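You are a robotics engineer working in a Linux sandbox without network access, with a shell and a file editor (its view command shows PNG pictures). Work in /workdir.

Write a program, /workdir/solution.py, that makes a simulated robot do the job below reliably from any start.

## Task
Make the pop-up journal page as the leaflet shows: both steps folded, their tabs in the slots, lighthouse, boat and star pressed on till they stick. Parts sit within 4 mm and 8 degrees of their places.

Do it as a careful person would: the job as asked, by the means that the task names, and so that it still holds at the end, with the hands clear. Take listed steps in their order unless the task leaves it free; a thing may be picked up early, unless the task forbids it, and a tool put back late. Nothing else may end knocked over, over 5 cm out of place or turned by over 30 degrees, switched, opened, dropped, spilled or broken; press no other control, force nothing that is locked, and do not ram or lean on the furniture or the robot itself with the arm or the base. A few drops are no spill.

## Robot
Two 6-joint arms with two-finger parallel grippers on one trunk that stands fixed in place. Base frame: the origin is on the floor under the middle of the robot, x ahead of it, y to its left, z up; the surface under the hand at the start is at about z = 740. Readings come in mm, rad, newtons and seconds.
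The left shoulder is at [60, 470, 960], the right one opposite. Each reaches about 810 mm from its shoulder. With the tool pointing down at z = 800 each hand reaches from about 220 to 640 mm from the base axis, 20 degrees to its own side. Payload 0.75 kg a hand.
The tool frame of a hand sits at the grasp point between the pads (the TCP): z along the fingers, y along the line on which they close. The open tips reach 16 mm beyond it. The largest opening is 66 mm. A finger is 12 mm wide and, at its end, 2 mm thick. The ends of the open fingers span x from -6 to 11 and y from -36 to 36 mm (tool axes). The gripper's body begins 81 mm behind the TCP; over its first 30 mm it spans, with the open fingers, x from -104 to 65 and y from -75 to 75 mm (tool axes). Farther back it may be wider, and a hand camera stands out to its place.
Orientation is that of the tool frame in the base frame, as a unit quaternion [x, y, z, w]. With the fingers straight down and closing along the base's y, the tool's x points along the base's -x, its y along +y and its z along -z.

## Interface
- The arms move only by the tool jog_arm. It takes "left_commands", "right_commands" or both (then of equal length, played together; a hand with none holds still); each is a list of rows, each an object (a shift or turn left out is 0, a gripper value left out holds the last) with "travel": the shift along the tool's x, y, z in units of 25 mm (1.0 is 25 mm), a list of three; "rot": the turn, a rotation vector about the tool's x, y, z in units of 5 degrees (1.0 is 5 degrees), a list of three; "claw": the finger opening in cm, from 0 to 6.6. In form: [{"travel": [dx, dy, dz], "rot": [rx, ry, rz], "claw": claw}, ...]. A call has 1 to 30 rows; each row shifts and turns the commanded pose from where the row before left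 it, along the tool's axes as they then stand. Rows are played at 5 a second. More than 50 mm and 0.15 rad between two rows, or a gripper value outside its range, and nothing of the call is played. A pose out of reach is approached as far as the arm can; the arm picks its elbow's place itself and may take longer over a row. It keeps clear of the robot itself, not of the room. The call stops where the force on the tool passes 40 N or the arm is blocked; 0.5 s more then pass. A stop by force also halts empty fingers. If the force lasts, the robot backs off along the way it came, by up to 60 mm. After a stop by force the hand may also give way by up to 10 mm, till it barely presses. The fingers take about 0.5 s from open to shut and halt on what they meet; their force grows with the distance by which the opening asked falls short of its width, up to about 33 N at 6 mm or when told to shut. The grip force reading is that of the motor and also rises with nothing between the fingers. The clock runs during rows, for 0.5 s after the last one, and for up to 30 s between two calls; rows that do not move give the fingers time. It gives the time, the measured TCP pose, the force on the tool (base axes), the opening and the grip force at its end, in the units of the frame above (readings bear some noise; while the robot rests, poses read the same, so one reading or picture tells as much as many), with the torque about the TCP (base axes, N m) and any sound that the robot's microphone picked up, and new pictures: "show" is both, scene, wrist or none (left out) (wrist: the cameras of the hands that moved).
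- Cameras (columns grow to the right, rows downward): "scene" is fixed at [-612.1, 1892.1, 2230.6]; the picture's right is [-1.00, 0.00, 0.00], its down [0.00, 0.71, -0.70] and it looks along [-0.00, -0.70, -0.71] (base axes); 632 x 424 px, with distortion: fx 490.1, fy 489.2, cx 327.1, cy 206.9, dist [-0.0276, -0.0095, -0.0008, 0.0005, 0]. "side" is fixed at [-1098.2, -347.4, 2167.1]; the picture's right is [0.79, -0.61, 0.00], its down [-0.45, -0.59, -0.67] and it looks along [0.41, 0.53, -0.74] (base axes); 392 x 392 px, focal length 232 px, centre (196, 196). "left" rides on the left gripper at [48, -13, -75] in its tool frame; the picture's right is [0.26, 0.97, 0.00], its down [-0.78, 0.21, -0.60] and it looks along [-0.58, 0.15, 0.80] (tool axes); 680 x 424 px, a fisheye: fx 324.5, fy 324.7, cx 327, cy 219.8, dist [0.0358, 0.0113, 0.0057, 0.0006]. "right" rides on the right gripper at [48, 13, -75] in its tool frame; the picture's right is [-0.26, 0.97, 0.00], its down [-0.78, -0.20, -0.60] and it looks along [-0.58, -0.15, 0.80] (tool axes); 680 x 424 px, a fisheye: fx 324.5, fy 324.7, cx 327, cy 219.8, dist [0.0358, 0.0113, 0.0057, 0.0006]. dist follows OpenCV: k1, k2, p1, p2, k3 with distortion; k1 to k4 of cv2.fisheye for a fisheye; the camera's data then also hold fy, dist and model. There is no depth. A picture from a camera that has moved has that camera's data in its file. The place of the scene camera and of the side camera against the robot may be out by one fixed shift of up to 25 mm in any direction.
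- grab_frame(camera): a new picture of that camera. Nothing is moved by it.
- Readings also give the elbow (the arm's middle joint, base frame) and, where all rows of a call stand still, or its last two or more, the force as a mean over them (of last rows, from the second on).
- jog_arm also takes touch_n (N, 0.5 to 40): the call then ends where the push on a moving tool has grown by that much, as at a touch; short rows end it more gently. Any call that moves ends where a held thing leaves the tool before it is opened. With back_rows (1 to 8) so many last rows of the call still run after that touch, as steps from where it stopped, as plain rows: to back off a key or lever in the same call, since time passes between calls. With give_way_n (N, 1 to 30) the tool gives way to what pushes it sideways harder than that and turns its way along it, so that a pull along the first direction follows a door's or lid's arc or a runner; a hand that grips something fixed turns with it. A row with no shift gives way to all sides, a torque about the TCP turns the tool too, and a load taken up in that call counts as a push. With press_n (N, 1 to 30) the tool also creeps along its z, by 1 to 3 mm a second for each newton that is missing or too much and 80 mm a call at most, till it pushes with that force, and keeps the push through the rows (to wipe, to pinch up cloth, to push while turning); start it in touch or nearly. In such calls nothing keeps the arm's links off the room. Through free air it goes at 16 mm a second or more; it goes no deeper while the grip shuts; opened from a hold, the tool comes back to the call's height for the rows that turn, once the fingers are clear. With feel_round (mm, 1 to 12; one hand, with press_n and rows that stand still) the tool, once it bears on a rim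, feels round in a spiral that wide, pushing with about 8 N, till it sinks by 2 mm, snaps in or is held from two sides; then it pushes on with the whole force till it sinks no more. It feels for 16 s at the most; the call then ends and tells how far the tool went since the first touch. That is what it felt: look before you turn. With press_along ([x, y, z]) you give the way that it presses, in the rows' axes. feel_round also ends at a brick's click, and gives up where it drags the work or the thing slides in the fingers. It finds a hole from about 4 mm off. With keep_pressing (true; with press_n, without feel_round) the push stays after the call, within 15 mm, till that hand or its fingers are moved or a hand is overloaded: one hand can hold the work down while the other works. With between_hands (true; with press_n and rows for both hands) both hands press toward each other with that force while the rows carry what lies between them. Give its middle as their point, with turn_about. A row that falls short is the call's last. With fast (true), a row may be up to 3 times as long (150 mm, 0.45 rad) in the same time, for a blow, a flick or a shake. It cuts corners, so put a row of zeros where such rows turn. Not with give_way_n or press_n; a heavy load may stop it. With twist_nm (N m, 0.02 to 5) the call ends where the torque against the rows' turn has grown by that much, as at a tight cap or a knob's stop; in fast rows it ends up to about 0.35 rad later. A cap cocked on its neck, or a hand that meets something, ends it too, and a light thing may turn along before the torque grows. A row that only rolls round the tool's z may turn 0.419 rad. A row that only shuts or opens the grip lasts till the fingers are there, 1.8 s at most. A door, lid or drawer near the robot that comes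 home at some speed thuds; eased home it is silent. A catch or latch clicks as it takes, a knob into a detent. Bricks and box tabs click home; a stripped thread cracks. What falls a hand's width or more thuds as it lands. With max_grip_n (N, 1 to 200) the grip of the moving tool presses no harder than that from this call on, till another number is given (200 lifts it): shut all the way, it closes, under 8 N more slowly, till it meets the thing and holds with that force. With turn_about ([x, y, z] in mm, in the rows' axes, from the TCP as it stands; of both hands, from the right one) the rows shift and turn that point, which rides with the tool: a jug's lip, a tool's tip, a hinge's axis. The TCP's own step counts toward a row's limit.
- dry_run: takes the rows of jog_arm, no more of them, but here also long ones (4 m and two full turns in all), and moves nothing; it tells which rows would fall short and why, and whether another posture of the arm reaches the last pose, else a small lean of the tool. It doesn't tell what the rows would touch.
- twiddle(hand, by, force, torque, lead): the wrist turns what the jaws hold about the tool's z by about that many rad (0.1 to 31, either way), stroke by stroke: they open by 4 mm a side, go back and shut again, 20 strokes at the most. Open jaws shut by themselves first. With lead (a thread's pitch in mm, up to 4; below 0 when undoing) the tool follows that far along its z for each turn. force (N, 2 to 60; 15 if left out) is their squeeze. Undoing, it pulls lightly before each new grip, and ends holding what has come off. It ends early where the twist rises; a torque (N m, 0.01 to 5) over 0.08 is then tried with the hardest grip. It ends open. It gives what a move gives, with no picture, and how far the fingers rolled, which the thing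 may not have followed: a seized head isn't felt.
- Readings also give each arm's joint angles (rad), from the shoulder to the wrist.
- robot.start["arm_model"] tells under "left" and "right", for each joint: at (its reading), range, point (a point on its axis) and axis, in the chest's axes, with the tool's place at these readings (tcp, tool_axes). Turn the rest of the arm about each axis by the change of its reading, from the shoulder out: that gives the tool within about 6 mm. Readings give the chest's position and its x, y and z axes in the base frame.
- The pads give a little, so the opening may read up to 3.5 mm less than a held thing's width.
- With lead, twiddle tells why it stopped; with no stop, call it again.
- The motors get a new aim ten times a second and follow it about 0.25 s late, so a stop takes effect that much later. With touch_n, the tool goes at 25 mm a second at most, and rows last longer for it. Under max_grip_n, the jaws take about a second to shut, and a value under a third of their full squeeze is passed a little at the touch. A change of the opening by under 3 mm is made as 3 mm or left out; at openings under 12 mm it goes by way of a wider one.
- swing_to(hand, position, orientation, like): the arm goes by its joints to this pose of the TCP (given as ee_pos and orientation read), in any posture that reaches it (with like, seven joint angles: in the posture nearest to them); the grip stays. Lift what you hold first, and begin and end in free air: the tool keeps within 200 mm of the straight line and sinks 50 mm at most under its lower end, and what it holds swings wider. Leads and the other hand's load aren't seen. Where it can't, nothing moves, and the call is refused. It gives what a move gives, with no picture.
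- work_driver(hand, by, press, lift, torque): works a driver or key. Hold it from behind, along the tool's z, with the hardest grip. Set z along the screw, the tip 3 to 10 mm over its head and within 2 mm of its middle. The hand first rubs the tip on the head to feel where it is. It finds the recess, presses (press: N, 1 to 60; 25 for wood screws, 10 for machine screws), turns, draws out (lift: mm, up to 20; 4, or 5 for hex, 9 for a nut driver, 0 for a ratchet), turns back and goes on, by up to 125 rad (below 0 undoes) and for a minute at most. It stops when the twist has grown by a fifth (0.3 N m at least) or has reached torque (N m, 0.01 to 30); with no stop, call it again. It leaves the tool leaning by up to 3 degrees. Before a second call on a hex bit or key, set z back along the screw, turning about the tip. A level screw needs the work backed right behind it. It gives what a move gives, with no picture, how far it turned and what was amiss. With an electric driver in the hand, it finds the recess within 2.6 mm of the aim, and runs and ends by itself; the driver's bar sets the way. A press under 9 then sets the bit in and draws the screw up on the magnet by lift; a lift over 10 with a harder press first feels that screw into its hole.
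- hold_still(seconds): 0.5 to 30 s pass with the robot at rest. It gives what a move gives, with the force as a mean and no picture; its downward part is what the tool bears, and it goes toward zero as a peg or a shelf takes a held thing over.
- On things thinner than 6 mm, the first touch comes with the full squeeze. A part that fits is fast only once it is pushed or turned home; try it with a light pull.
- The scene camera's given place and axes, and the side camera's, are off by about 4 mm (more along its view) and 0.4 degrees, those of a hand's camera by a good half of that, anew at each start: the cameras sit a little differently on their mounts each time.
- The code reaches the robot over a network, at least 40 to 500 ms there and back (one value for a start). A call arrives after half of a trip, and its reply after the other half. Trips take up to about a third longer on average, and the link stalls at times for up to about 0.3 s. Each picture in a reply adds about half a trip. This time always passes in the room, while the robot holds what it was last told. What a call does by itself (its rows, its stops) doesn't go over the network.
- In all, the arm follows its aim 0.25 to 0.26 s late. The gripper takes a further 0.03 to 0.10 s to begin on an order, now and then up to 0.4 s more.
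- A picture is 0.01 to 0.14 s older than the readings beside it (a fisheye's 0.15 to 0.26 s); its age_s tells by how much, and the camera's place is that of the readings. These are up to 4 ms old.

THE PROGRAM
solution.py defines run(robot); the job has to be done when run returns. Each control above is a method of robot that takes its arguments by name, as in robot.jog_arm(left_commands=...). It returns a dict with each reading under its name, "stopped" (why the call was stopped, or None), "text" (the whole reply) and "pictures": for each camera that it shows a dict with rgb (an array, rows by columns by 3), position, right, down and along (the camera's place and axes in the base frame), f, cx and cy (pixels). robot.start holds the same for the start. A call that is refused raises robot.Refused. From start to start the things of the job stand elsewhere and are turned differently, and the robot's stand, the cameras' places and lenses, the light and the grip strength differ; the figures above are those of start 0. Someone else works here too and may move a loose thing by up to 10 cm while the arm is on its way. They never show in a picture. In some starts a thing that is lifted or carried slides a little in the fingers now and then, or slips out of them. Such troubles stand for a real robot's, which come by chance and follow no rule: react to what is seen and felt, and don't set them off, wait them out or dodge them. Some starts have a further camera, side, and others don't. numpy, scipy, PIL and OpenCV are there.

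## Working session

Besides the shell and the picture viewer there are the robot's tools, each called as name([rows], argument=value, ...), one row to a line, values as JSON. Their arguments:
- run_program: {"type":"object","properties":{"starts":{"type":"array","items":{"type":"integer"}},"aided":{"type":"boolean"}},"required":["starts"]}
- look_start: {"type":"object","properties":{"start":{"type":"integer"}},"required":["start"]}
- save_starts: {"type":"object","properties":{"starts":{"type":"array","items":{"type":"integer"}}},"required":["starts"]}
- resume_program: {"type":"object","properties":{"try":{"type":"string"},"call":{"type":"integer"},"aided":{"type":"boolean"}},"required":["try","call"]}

Start 0 reads:
t: 0.0
left_ee_pos: [393.6, 306.7, 1016.7]
left_orientation: [0.002, 1.0, 0.005, -0.009]
left_contact_force: [-0.1, 0.3, -0.4]
left_torque: [0.02, -0.02, 0.02]
left_grip_width: 66.0
left_grip_force: 0.2
left_joint angles: [0.456, 0.063, 0.0, 1.641, 0.0, 1.459, 0.452]
left_elbow: [130.0, 436.0, 1256.1]
right_ee_pos: [285.8, -31.2, 1049.0]
right_orientation: [-0.003, 1.0, -0.01, -0.006]
right_contact_force: [-0.4, 1.0, -0.2]
right_torque: [-0.01, 0.0, -0.01]
right_grip_width: 66.0
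right_grip_force: 0.1
right_joint angles: [1.096, 0.536, 0.0, 0.831, 0.002, 1.799, 1.087]
right_elbow: [154.1, -288.0, 1188.0]
chest position: [0.0, 0.2, 960.3]
chest axes: [[1.0, 0.0, 0.0], [0.0, 1.0, 0.0], [0.0, 0.0, 1.0]]
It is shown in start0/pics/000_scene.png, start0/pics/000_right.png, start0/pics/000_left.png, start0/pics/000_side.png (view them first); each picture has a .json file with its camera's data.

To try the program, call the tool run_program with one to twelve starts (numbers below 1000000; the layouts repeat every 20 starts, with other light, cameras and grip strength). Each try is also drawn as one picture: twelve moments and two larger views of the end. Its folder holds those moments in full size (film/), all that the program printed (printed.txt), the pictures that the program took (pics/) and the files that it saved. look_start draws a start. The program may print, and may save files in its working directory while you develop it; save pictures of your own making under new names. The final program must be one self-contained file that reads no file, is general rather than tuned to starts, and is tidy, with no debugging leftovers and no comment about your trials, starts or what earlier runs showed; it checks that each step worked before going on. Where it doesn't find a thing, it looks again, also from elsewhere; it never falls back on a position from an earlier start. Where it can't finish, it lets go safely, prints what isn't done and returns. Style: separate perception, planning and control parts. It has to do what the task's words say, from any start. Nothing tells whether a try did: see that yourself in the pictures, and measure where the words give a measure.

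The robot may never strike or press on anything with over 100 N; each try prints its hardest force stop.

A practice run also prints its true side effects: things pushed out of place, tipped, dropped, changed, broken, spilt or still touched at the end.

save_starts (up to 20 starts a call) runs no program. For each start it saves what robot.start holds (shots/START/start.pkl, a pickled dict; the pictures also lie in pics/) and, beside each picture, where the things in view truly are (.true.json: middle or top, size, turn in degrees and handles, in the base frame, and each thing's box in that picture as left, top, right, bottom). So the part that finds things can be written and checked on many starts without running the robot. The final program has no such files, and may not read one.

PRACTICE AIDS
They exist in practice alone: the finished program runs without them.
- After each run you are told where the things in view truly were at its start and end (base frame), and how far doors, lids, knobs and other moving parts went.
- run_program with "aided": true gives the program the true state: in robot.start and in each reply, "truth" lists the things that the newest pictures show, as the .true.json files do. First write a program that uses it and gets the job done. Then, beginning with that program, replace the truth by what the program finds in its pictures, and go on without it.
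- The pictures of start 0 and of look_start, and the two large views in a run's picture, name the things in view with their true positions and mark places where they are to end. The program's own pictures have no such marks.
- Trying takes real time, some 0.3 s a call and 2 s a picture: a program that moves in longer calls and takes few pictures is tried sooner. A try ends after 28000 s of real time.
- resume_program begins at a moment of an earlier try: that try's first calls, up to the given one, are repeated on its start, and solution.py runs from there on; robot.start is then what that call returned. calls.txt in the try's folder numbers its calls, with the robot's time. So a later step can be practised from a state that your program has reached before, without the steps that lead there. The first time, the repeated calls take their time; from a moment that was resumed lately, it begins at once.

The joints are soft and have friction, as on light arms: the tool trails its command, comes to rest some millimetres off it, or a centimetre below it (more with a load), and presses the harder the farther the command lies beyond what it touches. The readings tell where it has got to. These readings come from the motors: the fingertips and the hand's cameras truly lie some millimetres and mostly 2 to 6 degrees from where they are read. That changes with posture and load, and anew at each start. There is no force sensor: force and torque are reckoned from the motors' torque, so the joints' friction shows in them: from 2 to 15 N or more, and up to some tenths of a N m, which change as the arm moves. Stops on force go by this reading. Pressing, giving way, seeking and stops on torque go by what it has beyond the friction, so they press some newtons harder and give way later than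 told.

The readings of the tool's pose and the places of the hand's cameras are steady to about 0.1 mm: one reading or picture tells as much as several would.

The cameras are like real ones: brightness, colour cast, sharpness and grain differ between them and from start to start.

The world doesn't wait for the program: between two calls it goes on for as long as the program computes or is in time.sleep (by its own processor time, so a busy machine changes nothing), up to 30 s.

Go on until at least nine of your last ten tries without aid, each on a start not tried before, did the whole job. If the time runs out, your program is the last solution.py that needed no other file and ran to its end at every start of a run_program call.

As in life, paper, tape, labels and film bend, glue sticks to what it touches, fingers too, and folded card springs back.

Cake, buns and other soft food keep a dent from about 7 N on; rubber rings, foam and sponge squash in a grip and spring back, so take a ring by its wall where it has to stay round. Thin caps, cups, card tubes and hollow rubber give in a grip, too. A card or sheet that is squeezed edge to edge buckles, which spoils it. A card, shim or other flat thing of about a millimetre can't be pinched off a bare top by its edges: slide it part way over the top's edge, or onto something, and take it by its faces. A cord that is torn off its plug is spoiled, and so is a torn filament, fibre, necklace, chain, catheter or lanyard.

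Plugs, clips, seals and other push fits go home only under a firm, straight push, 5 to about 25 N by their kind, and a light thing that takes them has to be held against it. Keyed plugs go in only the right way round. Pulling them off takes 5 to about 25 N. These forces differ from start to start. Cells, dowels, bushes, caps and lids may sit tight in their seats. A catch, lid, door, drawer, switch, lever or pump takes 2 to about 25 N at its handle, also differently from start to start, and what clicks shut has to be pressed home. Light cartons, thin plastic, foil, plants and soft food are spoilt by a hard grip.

```bash
cd /workdir; ls -laR . | head -50; cat start0/pics/*.json; nproc; free -g; python3 -V
```

```text
.:
total 16
drwxr-xr-x  4 agent agent 4096 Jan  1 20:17 .
drwxr-xr-x 22 root  root  4096 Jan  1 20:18 ..
drwxr-xr-x  2 agent agent 4096 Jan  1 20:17 pics
drwxr-xr-x  3 agent agent 4096 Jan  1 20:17 start0

./pics:
total 8
drwxr-xr-x 2 agent agent 4096 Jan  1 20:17 .
drwxr-xr-x 4 agent agent 4096 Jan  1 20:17 ..

./start0:
total 12
drwxr-xr-x 3 agent agent 4096 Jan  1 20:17 .
drwxr-xr-x 4 agent agent 4096 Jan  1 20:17 ..
drwxr-xr-x 2 agent agent 4096 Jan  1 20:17 pics

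./start0/pics:
total 1528
drwxr-xr-x 2 agent agent   4096 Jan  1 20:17 .
drwxr-xr-x 3 agent agent   4096 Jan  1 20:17 ..
-rw-r--r-- 1 agent agent    270 Jan  1  1970 000_left.json
-rw-r--r-- 1 agent agent 436107 Jan  1  1970 000_left.png
-rw-r--r-- 1 agent agent    270 Jan  1  1970 000_right.json
-rw-r--r-- 1 agent agent 447779 Jan  1  1970 000_right.png
-rw-r--r-- 1 agent agent    275 Jan  1  1970 000_scene.json
-rw-r--r-- 1 agent agent 397648 Jan  1  1970 000_scene.png
-rw-r--r-- 1 agent agent    197 Jan  1  1970 000_side.json
-rw-r--r-- 1 agent agent 247130 Jan  1  1970 000_side.png
{"position": [346.9, 293.5, 1093.4], "right": [-0.2531, 0.9673, 0.0137], "down": [0.7873, 0.1978, 0.584], "along": [0.5622, 0.1585, -0.8117], "f": 324.5, "cx": 327.0, "cy": 219.8, "fy": 324.7, "dist": [0.0358, 0.0113, 0.0057, 0.0006], "model": "fisheye", "age_s": 0.202}{"position": [238.7, -16.9, 1124.2], "right": [0.248, 0.9684, -0.0238], "down": [0.7848, -0.1865, 0.591], "along": [0.568, -0.1652, -0.8063], "f": 324.5, "cx": 327.0, "cy": 219.8, "fy": 324.7, "dist": [0.0358, 0.0113, 0.0057, 0.0006], "model": "fisheye", "age_s": 0.203}{"position": [-612.1, 1892.1, 2230.6], "right": [-1.0, 0.0047, 0.0], "down": [0.0034, 0.7129, -0.7012], "along": [-0.0033, -0.7012, -0.7129], "f": 490.1, "cx": 327.1, "cy": 206.9, "fy": 489.2, "dist": [-0.0276, -0.0095, -0.0008, 0.0005, 0], "model": "radial", "age_s": 0.051}{"position": [-1098.2, -347.4, 2167.1], "right": [0.7941, -0.6077, 0.0], "down": [-0.4526, -0.5914, -0.6673], "along": [0.4056, 0.53, -0.7447], "f": 231.6, "cx": 196.0, "cy": 196.0, "age_s": 0.029}2
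               total        used        free      shared  buff/cache   available
Mem:               3           0           3           0           0           3
Swap:              0           0           0
Python 3.13.15
```

View /workdir/start0/pics/000_scene.png

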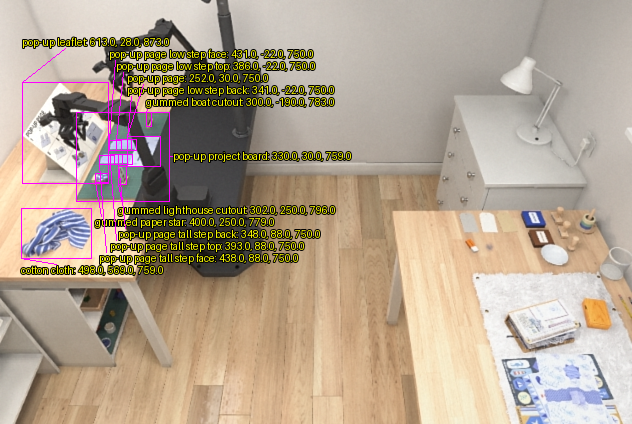

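View /workdir/start0/pics/000_right.png

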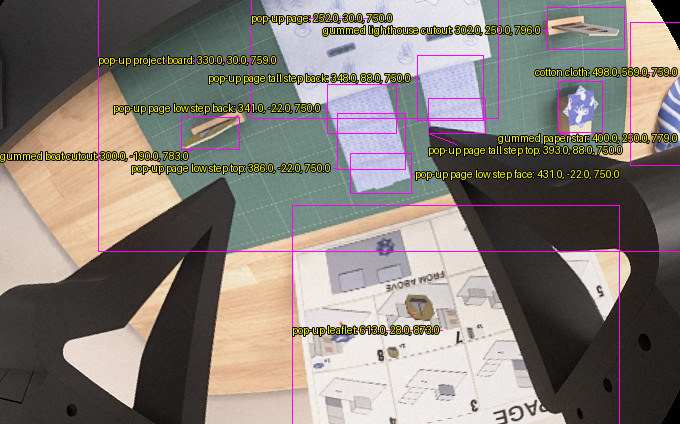

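View /workdir/start0/pics/000_left.png

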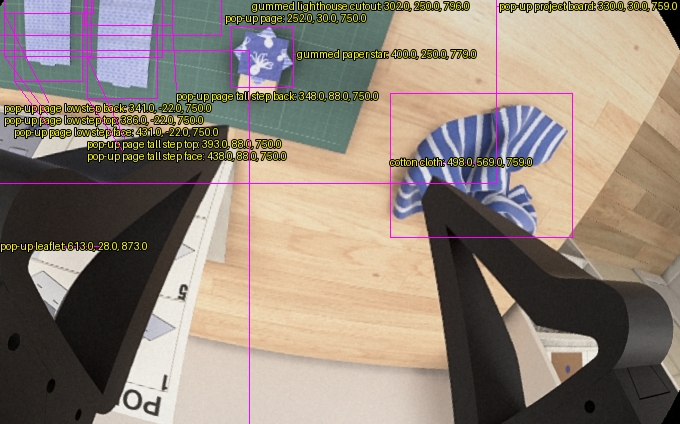

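View /workdir/start0/pics/000_side.png

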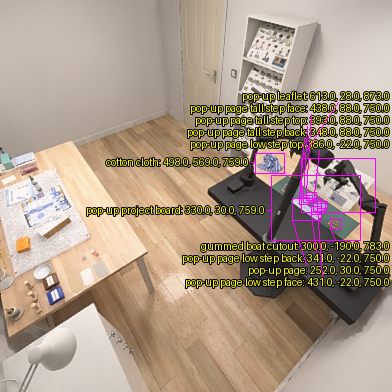

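save_starts(starts=[0,1,2,3,4,5,6,7,8,9,10,11,12,13,14,15,16,17,18,19])

```text
shots/0: start.pkl, pics/000_scene.true.json, pics/000_right.true.json, pics/000_left.true.json, pics/000_side.true.json
shots/1: start.pkl, pics/000_scene.true.json, pics/000_right.true.json, pics/000_left.true.json, pics/000_side.true.json
shots/2: start.pkl, pics/000_scene.true.json, pics/000_right.true.json, pics/000_left.true.json, pics/000_side.true.json
shots/3: start.pkl, pics/000_scene.true.json, pics/000_right.true.json, pics/000_left.true.json, pics/000_side.true.json
shots/4: start.pkl, pics/000_scene.true.json, pics/000_right.true.json, pics/000_left.true.json, pics/000_side.true.json
shots/5: start.pkl, pics/000_scene.true.json, pics/000_right.true.json, pics/000_left.true.json, pics/000_side.true.json
shots/6: start.pkl, pics/000_scene.true.json, pics/000_right.true.json, pics/000_left.true.json, pics/000_side.true.json
shots/7: start.pkl, pics/000_scene.true.json, pics/000_right.true.json, pics/000_left.true.json, pics/000_side.true.json
shots/8: start.pkl, pics/000_scene.true.json, pics/000_right.true.json, pics/000_left.true.json, pics/000_side.true.json
shots/9: start.pkl, pics/000_scene.true.json, pics/000_right.true.json, pics/000_left.true.json, pics/000_side.true.json
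shots/10: start.pkl, pics/000_scene.true.json, pics/000_right.true.json, pics/000_left.true.json, pics/000_side.true.json
shots/11: start.pkl, pics/000_scene.true.json, pics/000_right.true.json, pics/000_left.true.json, pics/000_side.true.json
shots/12: start.pkl, pics/000_scene.true.json, pics/000_right.true.json, pics/000_left.true.json, pics/000_side.true.json
shots/13: start.pkl, pics/000_scene.true.json, pics/000_right.true.json, pics/000_left.true.json, pics/000_side.true.json
shots/14: start.pkl, pics/000_scene.true.json, pics/000_right.true.json, pics/000_left.true.json, pics/000_side.true.json
shots/15: start.pkl, pics/000_scene.true.json, pics/000_right.true.json, pics/000_left.true.json, pics/000_side.true.json
shots/16: start.pkl, pics/000_scene.true.json, pics/000_right.true.json, pics/000_left.true.json, pics/000_side.true.json
shots/17: start.pkl, pics/000_scene.true.json, pics/000_right.true.json, pics/000_left.true.json, pics/000_side.true.json
shots/18: start.pkl, pics/000_scene.true.json, pics/000_right.true.json, pics/000_left.true.json, pics/000_side.true.json
shots/19: start.pkl, pics/000_scene.true.json, pics/000_right.true.json, pics/000_left.true.json, pics/000_side.true.json
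```

```bash
cd /workdir; ls -R shots/0; cat shots/0/pics/000_scene.true.json; echo; python3 -c "
import pickle
s=pickle.load(open('shots/0/start.pkl','rb'))
for k,v in s.items():
    if k=='pictures':
        for c,p in v.items(): print(c,{a:(b if a!='rgb' else b.shape) for a,b in p.items()})
    else: print(k,':',v)
"; pip list 2>/dev/null
```

```text
shots/0:
pics
start.pkl

shots/0/pics:
000_left.json
000_left.png
000_left.true.json
000_right.json
000_right.png
000_right.true.json
000_scene.json
000_scene.png
000_scene.true.json
000_side.json
000_side.png
000_side.true.json
{"time_s": 0.0, "things": [{"name": "gummed lighthouse cutout", "centre": [302.0, 250.0, 796.0], "size": [42.0, 94.0, 2.0], "yaw": -90.0, "tilt": 88, "foot_top_z": [749.0, 843.0], "box": [118, 166, 126, 184]}, {"name": "gummed boat cutout", "centre": [300.0, -190.0, 783.0], "size": [68.0, 68.0, 2.0], "yaw": -90.0, "tilt": 90, "foot_top_z": [749.0, 817.0], "box": [146, 112, 151, 126]}, {"name": "gummed paper star", "centre": [400.0, 250.0, 779.0], "size": [58.0, 58.0, 1.0], "yaw": -90.0, "tilt": 0, "foot_top_z": [778.0, 780.0], "box": [95, 173, 108, 182]}, {"name": "pop-up page low step back", "centre": [341.0, -22.0, 750.0], "moves": "turns", "axis": [0.0, -1.0, 0.0], "pivot": [322.0, -22.0, 750.0], "now": 0.1, "shut_open": [90.0, 0.0], "box": [127, 139, 136, 150]}, {"name": "pop-up page", "centre": [252.0, 30.0, 750.0], "size": [230.0, 140.0, 2.0], "yaw": -90.0, "tilt": 0, "foot_top_z": [749.0, 751.0], "box": [127, 136, 160, 166]}, {"name": "pop-up page low step top", "centre": [386.0, -22.0, 750.0], "moves": "turns", "axis": [0.0, -1.0, 0.0], "pivot": [360.0, -22.0, 750.0], "now": 0.0, "shut_open": [90.0, 0.0], "box": [116, 139, 131, 150]}, {"name": "pop-up project board", "centre": [330.0, 30.0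, 759.0], "size": [660.0, 320.0, 39.0], "yaw": -90.0, "tilt": 0, "foot_top_z": [740.0, 779.0], "box": [76, 112, 169, 201]}, {"name": "pop-up page tall step back", "centre": [348.0, 88.0, 750.0], "moves": "turns", "axis": [0.0, -1.0, 0.0], "pivot": [322.0, 88.0, 750.0], "now": 0.1, "shut_open": [90.0, 0.0], "box": [118, 154, 132, 164]}, {"name": "pop-up page low step face", "centre": [431.0, -22.0, 750.0], "handles": [[441.0, -22.0, 750.0]], "moves": "turns", "axis": [0.0, -1.0, 0.0], "pivot": [412.0, -22.0, 750.0], "now": 0.0, "shut_open": [90.0, 0.0], "box": [109, 140, 121, 150]}, {"name": "pop-up page tall step top", "centre": [393.0, 88.0, 750.0], "moves": "turns", "axis": [0.0, -1.0, 0.0], "pivot": [374.0, 88.0, 750.0], "now": 0.0, "shut_open": [90.0, 0.0], "box": [110, 154, 122, 164]}, {"name": "pop-up page tall step face", "centre": [438.0, 88.0, 750.0], "handles": [[455.0, 88.0, 750.0]], "moves": "turns", "axis": [0.0, -1.0, 0.0], "pivot": [412.0, 88.0, 750.0], "now": 0.0, "shut_open": [90.0, 0.0], "box": [99, 155, 114, 164]}, {"name": "cotton cloth", "centre": [498.0, 569.0, 759.0], "corners": [[364.0, 637.0, 741.0], [428.0, 453.0, 745.0], [550.0, 446.0, 741.0], [570.0, 681.0, 755.0]], "top_z": 806.0, "own_corners": [[570.0, 681.0, 755.0], [473.0, 645.0, 741.0], [364.0, 637.0, 741.0], [544.0, 463.0, 741.0]], "lies_open": 0.31, "box": [21, 208, 91, 258]}, {"name": "pop-up leaflet", "centre": [613.0, 28.0, 873.0], "size": [420.0, 193.0, 265.0], "yaw": -90.0, "tilt": 0, "foot_top_z": [740.0, 1005.0], "box": [22, 82, 108, 183]}]}
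stopped : None
text : t: 0.0
left_ee_pos: [393.6, 306.7, 1016.7]
left_orientation: [0.002, 1.0, 0.005, -0.009]
left_contact_force: [-0.1, 0.3, -0.4]
left_torque: [0.02, -0.02, 0.02]
left_grip_width: 66.0
left_grip_force: 0.2
left_joint angles: [0.456, 0.063, 0.0, 1.641, 0.0, 1.459, 0.452]
left_elbow: [130.0, 436.0, 1256.1]
right_ee_pos: [285.8, -31.2, 1049.0]
right_orientation: [-0.003, 1.0, -0.01, -0.006]
right_contact_force: [-0.4, 1.0, -0.2]
right_torque: [-0.01, 0.0, -0.01]
right_grip_width: 66.0
right_grip_force: 0.1
right_joint angles: [1.096, 0.536, 0.0, 0.831, 0.002, 1.799, 1.087]
right_elbow: [154.1, -288.0, 1188.0]
chest position: [0.0, 0.2, 960.3]
chest axes: [[1.0, 0.0, 0.0], [0.0, 1.0, 0.0], [0.0, 0.0, 1.0]]
t : 0.0
left_ee_pos : [393.6, 306.7, 1016.7]
left_orientation : [0.002, 1.0, 0.005, -0.009]
left_contact_force : [-0.1, 0.3, -0.4]
left_torque : [0.02, -0.02, 0.02]
left_grip_width : 66.0
left_grip_force : 0.2
left_joint angles : [0.456, 0.063, 0.0, 1.641, 0.0, 1.459, 0.452]
left_elbow : [130.0, 436.0, 1256.1]
right_ee_pos : [285.8, -31.2, 1049.0]
right_orientation : [-0.003, 1.0, -0.01, -0.006]
right_contact_force : [-0.4, 1.0, -0.2]
right_torque : [-0.01, 0.0, -0.01]
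right_grip_width : 66.0
right_grip_force : 0.1
right_joint angles : [1.096, 0.536, 0.0, 0.831, 0.002, 1.799, 1.087]
right_elbow : [154.1, -288.0, 1188.0]
chest position : [0.0, 0.2, 960.3]
chest axes : [[1.0, 0.0, 0.0], [0.0, 1.0, 0.0], [0.0, 0.0, 1.0]]
scene {'position': array([-612.1, 1892.1, 2230.6]), 'right': array([-1.    ,  0.0047,  0.    ]), 'down': array([ 0.0034,  0.7129, -0.7012]), 'along': array([-0.0033, -0.7012, -0.7129]), 'f': 490.1, 'cx': 327.1, 'cy': 206.9, 'fy': 489.2, 'dist': array([-0.0276, -0.0095, -0.0008,  0.0005,  0.    ]), 'model': 'radial', 'age_s': 0.051, 'rgb': (424, 632, 3)}
right {'position': array([ 238.7,  -16.9, 1124.2]), 'right': array([ 0.248 ,  0.9684, -0.0238]), 'down': array([ 0.7848, -0.1865,  0.591 ]), 'along': array([ 0.568 , -0.1652, -0.8063]), 'f': 324.5, 'cx': 327.0, 'cy': 219.8, 'fy': 324.7, 'dist': array([0.0358, 0.0113, 0.0057, 0.0006]), 'model': 'fisheye', 'age_s': 0.203, 'rgb': (424, 680, 3)}
left {'position': array([ 346.9,  293.5, 1093.4]), 'right': array([-0.2531,  0.9673,  0.0137]), 'down': array([0.7873, 0.1978, 0.584 ]), 'along': array([ 0.5622,  0.1585, -0.8117]), 'f': 324.5, 'cx': 327.0, 'cy': 219.8, 'fy': 324.7, 'dist': array([0.0358, 0.0113, 0.0057, 0.0006]), 'model': 'fisheye', 'age_s': 0.202, 'rgb': (424, 680, 3)}
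side {'position': array([-1098.2,  -347.4,  2167.1]), 'right': array([ 0.7941, -0.6077,  0.    ]), 'down': array([-0.4526, -0.5914, -0.6673]), 'along': array([ 0.4056,  0.53  , -0.7447]), 'f': 231.6, 'cx': 196.0, 'cy': 196.0, 'age_s': 0.029, 'rgb': (392, 392, 3)}
arm_model : {'left': {'at': [0.45623, 0.06231, 0.0, 1.64009, -0.00087, 1.45979, 0.45274], 'range': [[-3.05433, 3.05433], [-1.81514, 1.22173], [0.0, 0.0], [0.03491, 3.10669], [-3.05433, 3.05433], [-1.8326, 2.19911], [-3.05433, 3.05433]], 'point': [[60.0, 470.0, -48.0], [60.0, 470.0, 0.0], [60.0, 470.0, 0.0], [130.1, 435.6, 295.7], [308.1, 348.2, 269.5], [397.1, 304.6, 256.3], [395.2, 305.6, 151.6]], 'axis': [[0.0, 0.0, -1.0], [0.4406, 0.8977, 0.0], [0.0, 0.0, 0.0], [0.4406, 0.8977, 0.0], [-0.89, 0.4367, 0.1313], [0.4407, 0.8977, 0.0009], [0.0181, -0.0098, 0.9998]], 'slides': [False, False, False, False, False, False, False], 'tcp': [393.6, 306.5, 56.6], 'tool_axes': [[-0.9998, 0.0027, 0.0173], [0.0029, 0.9999, 0.0098], [-0.0173, 0.0098, -0.9998]]}, 'right': {'at': [1.09537, 0.53582, 0.0, 0.83008, 0.00105, 1.79996, 1.08682], 'range': [[-3.05433, 3.05433], [-1.81514, 1.22173], [0.0, 0.0], [0.03491, 3.10669], [-3.05433, 3.05433], [-1.8326, 2.19911], [-3.05433, 3.05433]], 'point': [[60.0, -470.0, -48.1], [60.0, -470.0, 0.0], [60.0, -470.0, 0.0], [153.5, -288.3, 227.6], [243.2, -114.2, 268.3], [288.0, -27.2, 288.6], [286.7, -29.4, 183.9]], 'axis': [[0.0, 0.0, 1.0], [-0.8891, 0.4578, 0.0], [0.0, 0.0, 0.0], [-0.8891, 0.4578, 0.0], [0.4482, 0.8705, 0.2034], [-0.8892, 0.4576, 0.0011], [-0.012, -0.021, -0.9997]], 'slides': [False, False, False, False, False, False, False], 'tcp': [285.7, -31.4, 88.9], 'tool_axes': [[-0.9999, -0.0078, 0.0114], [-0.008, 0.9997, -0.0209], [-0.0112, -0.021, -0.9997]]}}
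```

```bash
cd /workdir; python3 -c "
import json,pickle,glob
for i in range(20):
    th={}
    for f in glob.glob(f'shots/{i}/pics/*.true.json'):
        for t in json.load(open(f))['things']: th[t['name']]=t
    s=pickle.load(open(f'shots/{i}/start.pkl','rb'))
    print('---',i,s['left_ee_pos'],s['right_ee_pos'],[k for k in ('scene','side') if k in s], s['chest position'], s['scene']['position'])
    for n in sorted(th):
        t=th[n]
        print('  ',n,t['centre'],t.get('size',''),t.get('yaw',''),t.get('tilt',''),t.get('foot_top_z',''),t.get('pivot',''),t.get('handles',''))
" | head -330; python3 -c "
import numpy,scipy,cv2,PIL;print(numpy.__version__,scipy.__version__,cv2.__version__,PIL.__version__)
import importlib
for m in ['matplotlib','sklearn','skimage','torch','numba','mujoco']:
    try: importlib.import_module(m);print(m,'ok')
    except Exception as e: print(m,'no')"
```

```text
2.3.5 1.16.1 4.12.0 12.3.0
matplotlib no
sklearn no
skimage no
torch no
numba no
mujoco okTraceback (most recent call last):
  File "<string>", line 8, in <module>
    print('---',i,s['left_ee_pos'],s['right_ee_pos'],[k for k in ('scene','side') if k in s], s['chest position'], s['scene']['position'])
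                                                                                                                   ~^^^^^^^^^
KeyError: 'scene'
```

```bash
cd /workdir; python3 -c "
import json,pickle,glob
for i in range(20):
    th={}
    for f in glob.glob(f'shots/{i}/pics/*.true.json'):
        for t in json.load(open(f))['things']: th[t['name']]=t
    s=pickle.load(open(f'shots/{i}/start.pkl','rb'))
    P=s['pictures']
    print('---',i,s['left_ee_pos'],s['right_ee_pos'],list(P), s['chest position'], P['scene']['position'])
    for n in sorted(th):
        t=th[n]
        if 'top' in n or 'face' in n: 
            if i>2: continue
        print('  ',n[-16:],t['centre'],t.get('size',''),t.get('yaw',''),t.get('tilt',''),t.get('foot_top_z',''),t.get('pivot',''),t.get('handles',''))
" | sed 's/\.0//g'
```

```text
--- 0 [393.6, 306.7, 1016.7] [285.8, -31.2, 1049] ['scene', 'right', 'left', 'side'] [0, 0.2, 960.3] [-612.1 1892.1 2230.6]
   cotton cloth [498, 569, 759]      
   mmed boat cutout [300, -190, 783] [68, 68, 2] -90 90 [749, 817]  
   ighthouse cutout [302, 250, 796] [42, 94, 2] -90 88 [749, 843]  
   ummed paper star [400, 250, 779] [58, 58, 1] -90 0 [778, 780]  
   pop-up leaflet [613, 28, 873] [420, 193, 265] -90 0 [740, 1005]  
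   pop-up page [252, 30, 750] [230, 140, 2] -90 0 [749, 751]  
   ge low step back [341, -22, 750]     [322, -22, 750] 
   ge low step face [431, -22, 750]     [412, -22, 750] [[441, -22, 750]]
   age low step top [386, -22, 750]     [360, -22, 750] 
   e tall step back [348, 88, 750]     [322, 88, 750] 
   e tall step face [438, 88, 750]     [412, 88, 750] [[455, 88, 750]]
   ge tall step top [393, 88, 750]     [374, 88, 750] 
   up project board [330, 30, 759] [660, 320, 39] -90 0 [740, 779]  
--- 1 [380.7, 346.2, 1051.9] [284.6, -43.6, 1082] ['scene', 'right', 'left', 'side'] [-0, -0, 959.9] [-1278.8  -351.1  2051.6]
   cotton cloth [498, 569, 759]      
   mmed boat cutout [300, -190, 783] [68, 68, 2] -90 90 [749, 817]  
   ighthouse cutout [302, 250, 796] [42, 94, 2] -90 88 [749, 843]  
   ummed paper star [400, 250, 779] [58, 58, 1] -90 0 [778, 780]  
   pop-up leaflet [605, 30, 873] [420, 193, 265] -90 0 [740, 1005]  
   pop-up page [252, 30, 750] [230, 140, 2] -90 0 [749, 751]  
   ge low step back [341, -22, 750]     [322, -22, 750] 
   ge low step face [431, -22, 750]     [412, -22, 750] [[441, -22, 750]]
   age low step top [386, -22, 750]     [360, -22, 750] 
   e tall step back [348, 88, 750]     [322, 88, 750] 
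   e tall step face [438, 88, 750]     [412, 88, 750] [[455, 88, 750]]
   ge tall step top [393, 88, 750]     [374, 88, 750] 
   up project board [330, 30, 759] [660, 320, 39] -90 0 [740, 779]  
--- 2 [352.7, 290.7, 1044.6] [338.1, -99.9, 1003] ['scene', 'right', 'left', 'side'] [-0.1, -0, 959.9] [-906.5 2874.8 2314. ]
   mmed boat cutout [400, -190, 783] [68, 68, 2] -90 90 [749, 817]  
   ighthouse cutout [402, 250, 796] [42, 94, 2] -90 88 [749, 843]  
   ummed paper star [500, 250, 779] [58, 58, 1] -90 0 [778, 780]  
   pop-up leaflet [705, 30, 873] [420, 193, 265] -90 0 [740, 1005]  
   pop-up page [352, 30, 750] [230, 140, 2] -90 0 [749, 751]  
   ge low step back [441, -22, 750]     [422, -22, 750] 
   ge low step face [531, -22, 750]     [512, -22, 750] [[541, -22, 750]]
   age low step top [486, -22, 750]     [460, -22, 750] 
   e tall step back [448, 88, 750]     [422, 88, 750] 
   e tall step face [538, 88, 750]     [512, 88, 750] [[555, 88, 750]]
   ge tall step top [493, 88, 750]     [474, 88, 750] 
   up project board [430, 30, 759] [660, 320, 39] -90 0 [740, 779]  
--- 3 [330.1, 257.2, 1078.1] [350.1, -30.5, 992.4] ['scene', 'right', 'left', 'side'] [0.1, -0.2, 959.9] [-822.1 -441.  2214.4]
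   mmed boat cutout [300, -190, 783] [68, 68, 2] -90 90 [749, 817]  
   ighthouse cutout [302, 250, 796] [42, 94, 2] -90 88 [749, 843]  
   ummed paper star [400, 250, 779] [58, 58, 1] -90 0 [778, 780]  
   pop-up leaflet [610, 42, 873] [420, 193, 265] -88 0 [740, 1005]  
   pop-up page [252, 30, 750] [230, 140, 2] -90 0 [749, 751]  
   ge low step back [341, -22, 750]     [322, -22, 750] 
   e tall step back [348, 88, 750]     [322, 88, 750] 
   up project board [330, 30, 759] [660, 320, 39] -90 0 [740, 779]  
--- 4 [392.7, 348.1, 1074.1] [350, -30, 1000.9] ['scene', 'right', 'left', 'side'] [-0.1, 0.1, 960] [-820.6 -430.3 2223.7]
   cotton cloth [498, 569, 759]      
   mmed boat cutout [300, -190, 783] [68, 68, 2] -90 90 [749, 817]  
   ighthouse cutout [302, 250, 796] [42, 94, 2] -90 88 [749, 843]  
   ummed paper star [400, 250, 779] [58, 58, 1] -90 0 [778, 780]  
   pop-up leaflet [613, 23, 873] [420, 193, 265] -88 0 [740, 1005]  
   pop-up page [252, 30, 750] [230, 140, 2] -90 0 [749, 751]  
   ge low step back [341, -22, 750]     [322, -22, 750] 
   e tall step back [348, 88, 750]     [322, 88, 750] 
   up project board [330, 30, 759] [660, 320, 39] -90 0 [740, 779]  
--- 5 [339.9, 311.9, 1075.4] [286, -31, 1033.7] ['scene', 'right', 'left', 'side'] [0.1, -0.2, 959.8] [-677.4 1948.4 2153.7]
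   cotton cloth [498, 569, 759]      
   mmed boat cutout [300, -190, 783] [68, 68, 2] -90 90 [749, 817]  
   ighthouse cutout [302, 250, 796] [42, 94, 2] -90 88 [749, 843]  
   ummed paper star [400, 250, 779] [58, 58, 1] -90 0 [778, 780]  
   pop-up leaflet [610, 19, 873] [420, 193, 265] -91 0 [740, 1005]  
   pop-up page [252, 30, 750] [230, 140, 2] -90 0 [749, 751]  
   ge low step back [341, -22, 750]     [322, -22, 750] 
   e tall step back [348, 88, 750]     [322, 88, 750] 
   up project board [330, 30, 759] [660, 320, 39] -90 0 [740, 779]  
--- 6 [320.1, 150.9, 1052.8] [343.7, -74.9, 1013.7] ['scene', 'right', 'left', 'side'] [0, 0, 959.9] [-657.1 1889.8 2155.3]
   mmed boat cutout [350, -240, 783] [68, 68, 2] -90 90 [749, 817]  
   ighthouse cutout [352, 200, 796] [42, 94, 2] -90 88 [749, 843]  
   ummed paper star [450, 200, 779] [58, 58, 1] -90 0 [778, 780]  
   pop-up leaflet [655, -20, 873] [420, 193, 265] -90 0 [740, 1005]  
   pop-up page [302, -20, 750] [230, 140, 2] -90 0 [749, 751]  
   ge low step back [391, -72, 750]     [372, -72, 750] 
   e tall step back [398, 38, 750]     [372, 38, 750] 
   up project board [380, -20, 759] [660, 320, 39] -90 0 [740, 779]  
--- 7 [380.3, 324.8, 1063.5] [285.7, -31.3, 1047.6] ['scene', 'right', 'left', 'side'] [-0.2, 0.2, 960] [-743.5 1756.9 1765.7]
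   cotton cloth [598, 569, 759]      
   mmed boat cutout [400, -190, 783] [68, 68, 2] -90 90 [749, 817]  
   ighthouse cutout [402, 250, 796] [42, 94, 2] -90 88 [749, 843]  
   ummed paper star [500, 250, 779] [58, 58, 1] -90 0 [778, 780]  
   pop-up page [352, 30, 750] [230, 140, 2] -90 0 [749, 751]  
   ge low step back [441, -22, 750]     [422, -22, 750] 
   e tall step back [448, 88, 750]     [422, 88, 750] 
   up project board [430, 30, 759] [660, 320, 39] -90 0 [740, 779]  
--- 8 [402.7, 302.9, 992.7] [282.3, -58, 1034.8] ['scene', 'right', 'left', 'side'] [-0.2, -0, 960] [-1288.   -296.1  2083.6]
   cotton cloth [498, 569, 759]      
   mmed boat cutout [300, -190, 783] [68, 68, 2] -90 90 [749, 817]  
   ighthouse cutout [302, 250, 796] [42, 94, 2] -90 88 [749, 843]  
   ummed paper star [400, 250, 779] [58, 58, 1] -90 0 [778, 780]  
   pop-up leaflet [612, 7, 873] [420, 193, 265] -92 0 [740, 1005]  
   pop-up page [252, 30, 750] [230, 140, 2] -90 0 [749, 751]  
   ge low step back [341, -22, 750]     [322, -22, 750] 
   e tall step back [348, 88, 750]     [322, 88, 750] 
   up project board [330, 30, 759] [660, 320, 39] -90 0 [740, 779]  
--- 9 [335.3, 112.5, 1024.8] [360.7, -209.8, 1013.4] ['scene', 'right', 'left', 'side'] [0.1, -0.1, 960.1] [-1364.1  -523.9  1926.1]
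   mmed boat cutout [300, -290, 783] [68, 68, 2] -90 90 [749, 817]  
   ighthouse cutout [302, 150, 796] [42, 94, 2] -90 88 [749, 843]  
   ummed paper star [400, 150, 779] [58, 58, 1] -90 0 [778, 780]  
   pop-up leaflet [608, -65, 873] [420, 193, 265] -90 0 [740, 1005]  
   pop-up page [252, -70, 750] [230, 140, 2] -90 0 [749, 751]  
   ge low step back [341, -122, 750]     [322, -122, 750] 
   e tall step back [348, -12, 750]     [322, -12, 750] 
   up project board [330, -70, 759] [660, 320, 39] -90 0 [740, 779]  
--- 10 [423.2, 322.1, 1063] [282, -59.4, 1054.7] ['scene', 'right', 'left', 'side'] [-0.1, 0.1, 960.1] [ 321.5 1752.9 2150.1]
   cotton cloth [498, 569, 759]      
   mmed boat cutout [300, -190, 783] [68, 68, 2] -90 90 [749, 817]  
   ighthouse cutout [302, 250, 796] [42, 94, 2] -90 88 [749, 843]  
   ummed paper star [400, 250, 779] [58, 58, 1] -90 0 [778, 780]  
   pop-up leaflet [610, 7, 873] [420, 193, 265] -89 0 [740, 1005]  
   pop-up page [252, 30, 750] [230, 140, 2] -90 0 [749, 751]  
   ge low step back [341, -22, 750]     [322, -22, 750] 
   e tall step back [348, 88, 750]     [322, 88, 750] 
   up project board [330, 30, 759] [660, 320, 39] -90 0 [740, 779]  
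--- 11 [342.1, 240.9, 1041.7] [280, -68.8, 1052.3] ['scene', 'right', 'left', 'side'] [-0, -0, 959.9] [-419.1 1796.9 1790.3]
   mmed boat cutout [350, -190, 783] [68, 68, 2] -90 90 [749, 817]  
   ighthouse cutout [352, 250, 796] [42, 94, 2] -90 88 [749, 843]  
   ummed paper star [450, 250, 779] [58, 58, 1] -90 0 [778, 780]  
   pop-up leaflet [662, 49, 873] [420, 193, 265] -89 0 [740, 1005]  
   pop-up page [302, 30, 750] [230, 140, 2] -90 0 [749, 751]  
   ge low step back [391, -22, 750]     [372, -22, 750] 
   e tall step back [398, 88, 750]     [372, 88, 750] 
   up project board [380, 30, 759] [660, 320, 39] -90 0 [740, 779]  
--- 12 [359.4, 214.8, 1051.5] [279, -72.9, 1047.4] ['scene', 'right', 'left', 'side'] [-0.1, -0.1, 960] [-461.6 1769.8 1746.4]
   cotton cloth [498, 519, 759]      
   mmed boat cutout [300, -240, 783] [68, 68, 2] -90 90 [749, 817]  
   ighthouse cutout [302, 200, 796] [42, 94, 2] -90 88 [749, 843]  
   ummed paper star [400, 200, 779] [58, 58, 1] -90 0 [778, 780]  
   pop-up leaflet [605, -20, 873] [420, 193, 265] -90 0 [740, 1005]  
   pop-up page [252, -20, 750] [230, 140, 2] -90 0 [749, 751]  
   ge low step back [341, -72, 750]     [322, -72, 750] 
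   e tall step back [348, 38, 750]     [322, 38, 750] 
   up project board [330, -20, 759] [660, 320, 39] -90 0 [740, 779]  
--- 13 [353.4, 223.4, 1002.5] [390.7, -143.4, 952.5] ['scene', 'right', 'left', 'side'] [0, 0.1, 959.9] [-653.6 1640.5 1893.4]
   mmed boat cutout [400, -240, 783] [68, 68, 2] -90 90 [749, 817]  
   ighthouse cutout [402, 200, 796] [42, 94, 2] -90 88 [749, 843]  
   ummed paper star [500, 200, 779] [58, 58, 1] -90 0 [778, 780]  
   pop-up leaflet [712, -14, 873] [420, 193, 265] -91 0 [740, 1005]  
   pop-up page [352, -20, 750] [230, 140, 2] -90 0 [749, 751]  
   ge low step back [441, -72, 750]     [422, -72, 750] 
   e tall step back [448, 38, 750]     [422, 38, 750] 
   up project board [430, -20, 759] [660, 320, 39] -90 0 [740, 779]  
--- 14 [414.6, 347.3, 1061.7] [349.9, -17.4, 950.7] ['scene', 'right', 'left', 'side'] [0.1, 0.1, 960] [-1135.2  -314.8  2166.9]
   cotton cloth [498, 569, 759]      
   mmed boat cutout [300, -190, 783] [68, 68, 2] -90 90 [749, 817]  
   ighthouse cutout [302, 250, 796] [42, 94, 2] -90 88 [749, 843]  
   ummed paper star [400, 250, 779] [58, 58, 1] -90 0 [778, 780]  
   pop-up leaflet [608, 21, 873] [420, 193, 265] -91 0 [740, 1005]  
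   pop-up page [252, 30, 750] [230, 140, 2] -90 0 [749, 751]  
   ge low step back [341, -22, 750]     [322, -22, 750] 
   e tall step back [348, 88, 750]     [322, 88, 750] 
   up project board [330, 30, 759] [660, 320, 39] -90 0 [740, 779]  
--- 15 [409, 245, 1023.9] [339.5, -93.5, 1003.1] ['scene', 'right', 'left', 'side'] [-0, 0, 960.1] [-1289.3  -461.4  1959.9]
   cotton cloth [548, 519, 759]      
   mmed boat cutout [350, -240, 783] [68, 68, 2] -90 90 [749, 817]  
   ighthouse cutout [352, 200, 796] [42, 94, 2] -90 88 [749, 843]  
   ummed paper star [450, 200, 779] [58, 58, 1] -90 0 [778, 780]  
   pop-up leaflet [663, -14, 873] [420, 193, 265] -92 0 [740, 1005]  
   pop-up page [302, -20, 750] [230, 140, 2] -90 0 [749, 751]  
   ge low step back [391, -72, 750]     [372, -72, 750] 
   e tall step back [398, 38, 750]     [372, 38, 750] 
   up project board [380, -20, 759] [660, 320, 39] -90 0 [740, 779]  
--- 16 [384.6, 343.7, 1037.1] [284.6, -42.3, 1069.6] ['scene', 'right', 'left', 'side'] [-0, 0, 959.9] [-1159.8  -487.9  1992.8]
   cotton cloth [548, 569, 759]      
   mmed boat cutout [350, -190, 783] [68, 68, 2] -90 90 [749, 817]  
   ighthouse cutout [352, 250, 796] [42, 94, 2] -90 88 [749, 843]  
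   ummed paper star [450, 250, 779] [58, 58, 1] -90 0 [778, 780]  
   pop-up leaflet [655, 30, 873] [420, 193, 265] -90 0 [740, 1005]  
   pop-up page [302, 30, 750] [230, 140, 2] -90 0 [749, 751]  
   ge low step back [391, -22, 750]     [372, -22, 750] 
   e tall step back [398, 88, 750]     [372, 88, 750] 
   up project board [380, 30, 759] [660, 320, 39] -90 0 [740, 779]  
--- 17 [328.3, 258.9, 1080.4] [346.4, -60.3, 1009.5] ['scene', 'right', 'left', 'side'] [-0.1, 0.1, 960.1] [-509.8 1791.7 1794.3]
   mmed boat cutout [300, -190, 783] [68, 68, 2] -90 90 [749, 817]  
   ighthouse cutout [302, 250, 796] [42, 94, 2] -90 88 [749, 843]  
   ummed paper star [400, 250, 779] [58, 58, 1] -90 0 [778, 780]  
   pop-up leaflet [608, 13, 873] [420, 193, 265] -89 0 [740, 1005]  
   pop-up page [252, 30, 750] [230, 140, 2] -90 0 [749, 751]  
   ge low step back [341, -22, 750]     [322, -22, 750] 
   e tall step back [348, 88, 750]     [322, 88, 750] 
   up project board [330, 30, 759] [660, 320, 39] -90 0 [740, 779]  
--- 18 [418.8, 272.4, 1015.8] [279.9, -68.6, 1073.4] ['scene', 'right', 'left', 'side'] [0.1, -0, 960] [-618.6 2084.9 1884. ]
   cotton cloth [548, 519, 759]      
   mmed boat cutout [350, -240, 783] [68, 68, 2] -90 90 [749, 817]  
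   ighthouse cutout [352, 200, 796] [42, 94, 2] -90 88 [749, 843]  
   ummed paper star [450, 200, 779] [58, 58, 1] -90 0 [778, 780]  
   pop-up leaflet [660, 3, 873] [420, 193, 265] -88 0 [740, 1005]  
   pop-up page [302, -20, 750] [230, 140, 2] -90 0 [749, 751]  
   ge low step back [391, -72, 750]     [372, -72, 750] 
   e tall step back [398, 38, 750]     [372, 38, 750] 
   up project board [380, -20, 759] [660, 320, 39] -90 0 [740, 779]  
--- 19 [392.3, 249.2, 977.7] [338.7, -97.8, 1029.4] ['scene', 'right', 'left', 'side'] [0, 0.1, 959.9] [-574.5 2153.4 1849.9]
   cotton cloth [598, 569, 759]      
   mmed boat cutout [400, -190, 783] [68, 68, 2] -90 90 [749, 817]  
   ighthouse cutout [402, 250, 796] [42, 94, 2] -90 88 [749, 843]  
   ummed paper star [500, 250, 779] [58, 58, 1] -90 0 [778, 780]  
   pop-up leaflet [712, 53, 873] [420, 193, 265] -89 0 [740, 1005]  
   pop-up page [352, 30, 750] [230, 140, 2] -90 0 [749, 751]  
   ge low step back [441, -22, 750]     [422, -22, 750] 
   e tall step back [448, 88, 750]     [422, 88, 750] 
   up project board [430, 30, 759] [660, 320, 39] -90 0 [740, 779]  
```

```bash
cd /workdir; python3 -c "
from PIL import Image
ims=[Image.open(f'shots/{i}/pics/000_right.png') for i in (0,2,3,9,13,14)]
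W=Image.new('RGB',(680*2,424*3))
for k,im in enumerate(ims): W.paste(im,((k%2)*680,(k//2)*424))
W.save('pics/a.png')
ims=[Image.open(f'shots/{i}/pics/000_scene.png') for i in (1,2,3,7,10,13)]
W=Image.new('RGB',(680*2,424*3))
for k,im in enumerate(ims): W.paste(im,((k%2)*680,(k//2)*424))
W.save('pics/b.png')
"
```

```text
(no output)
```

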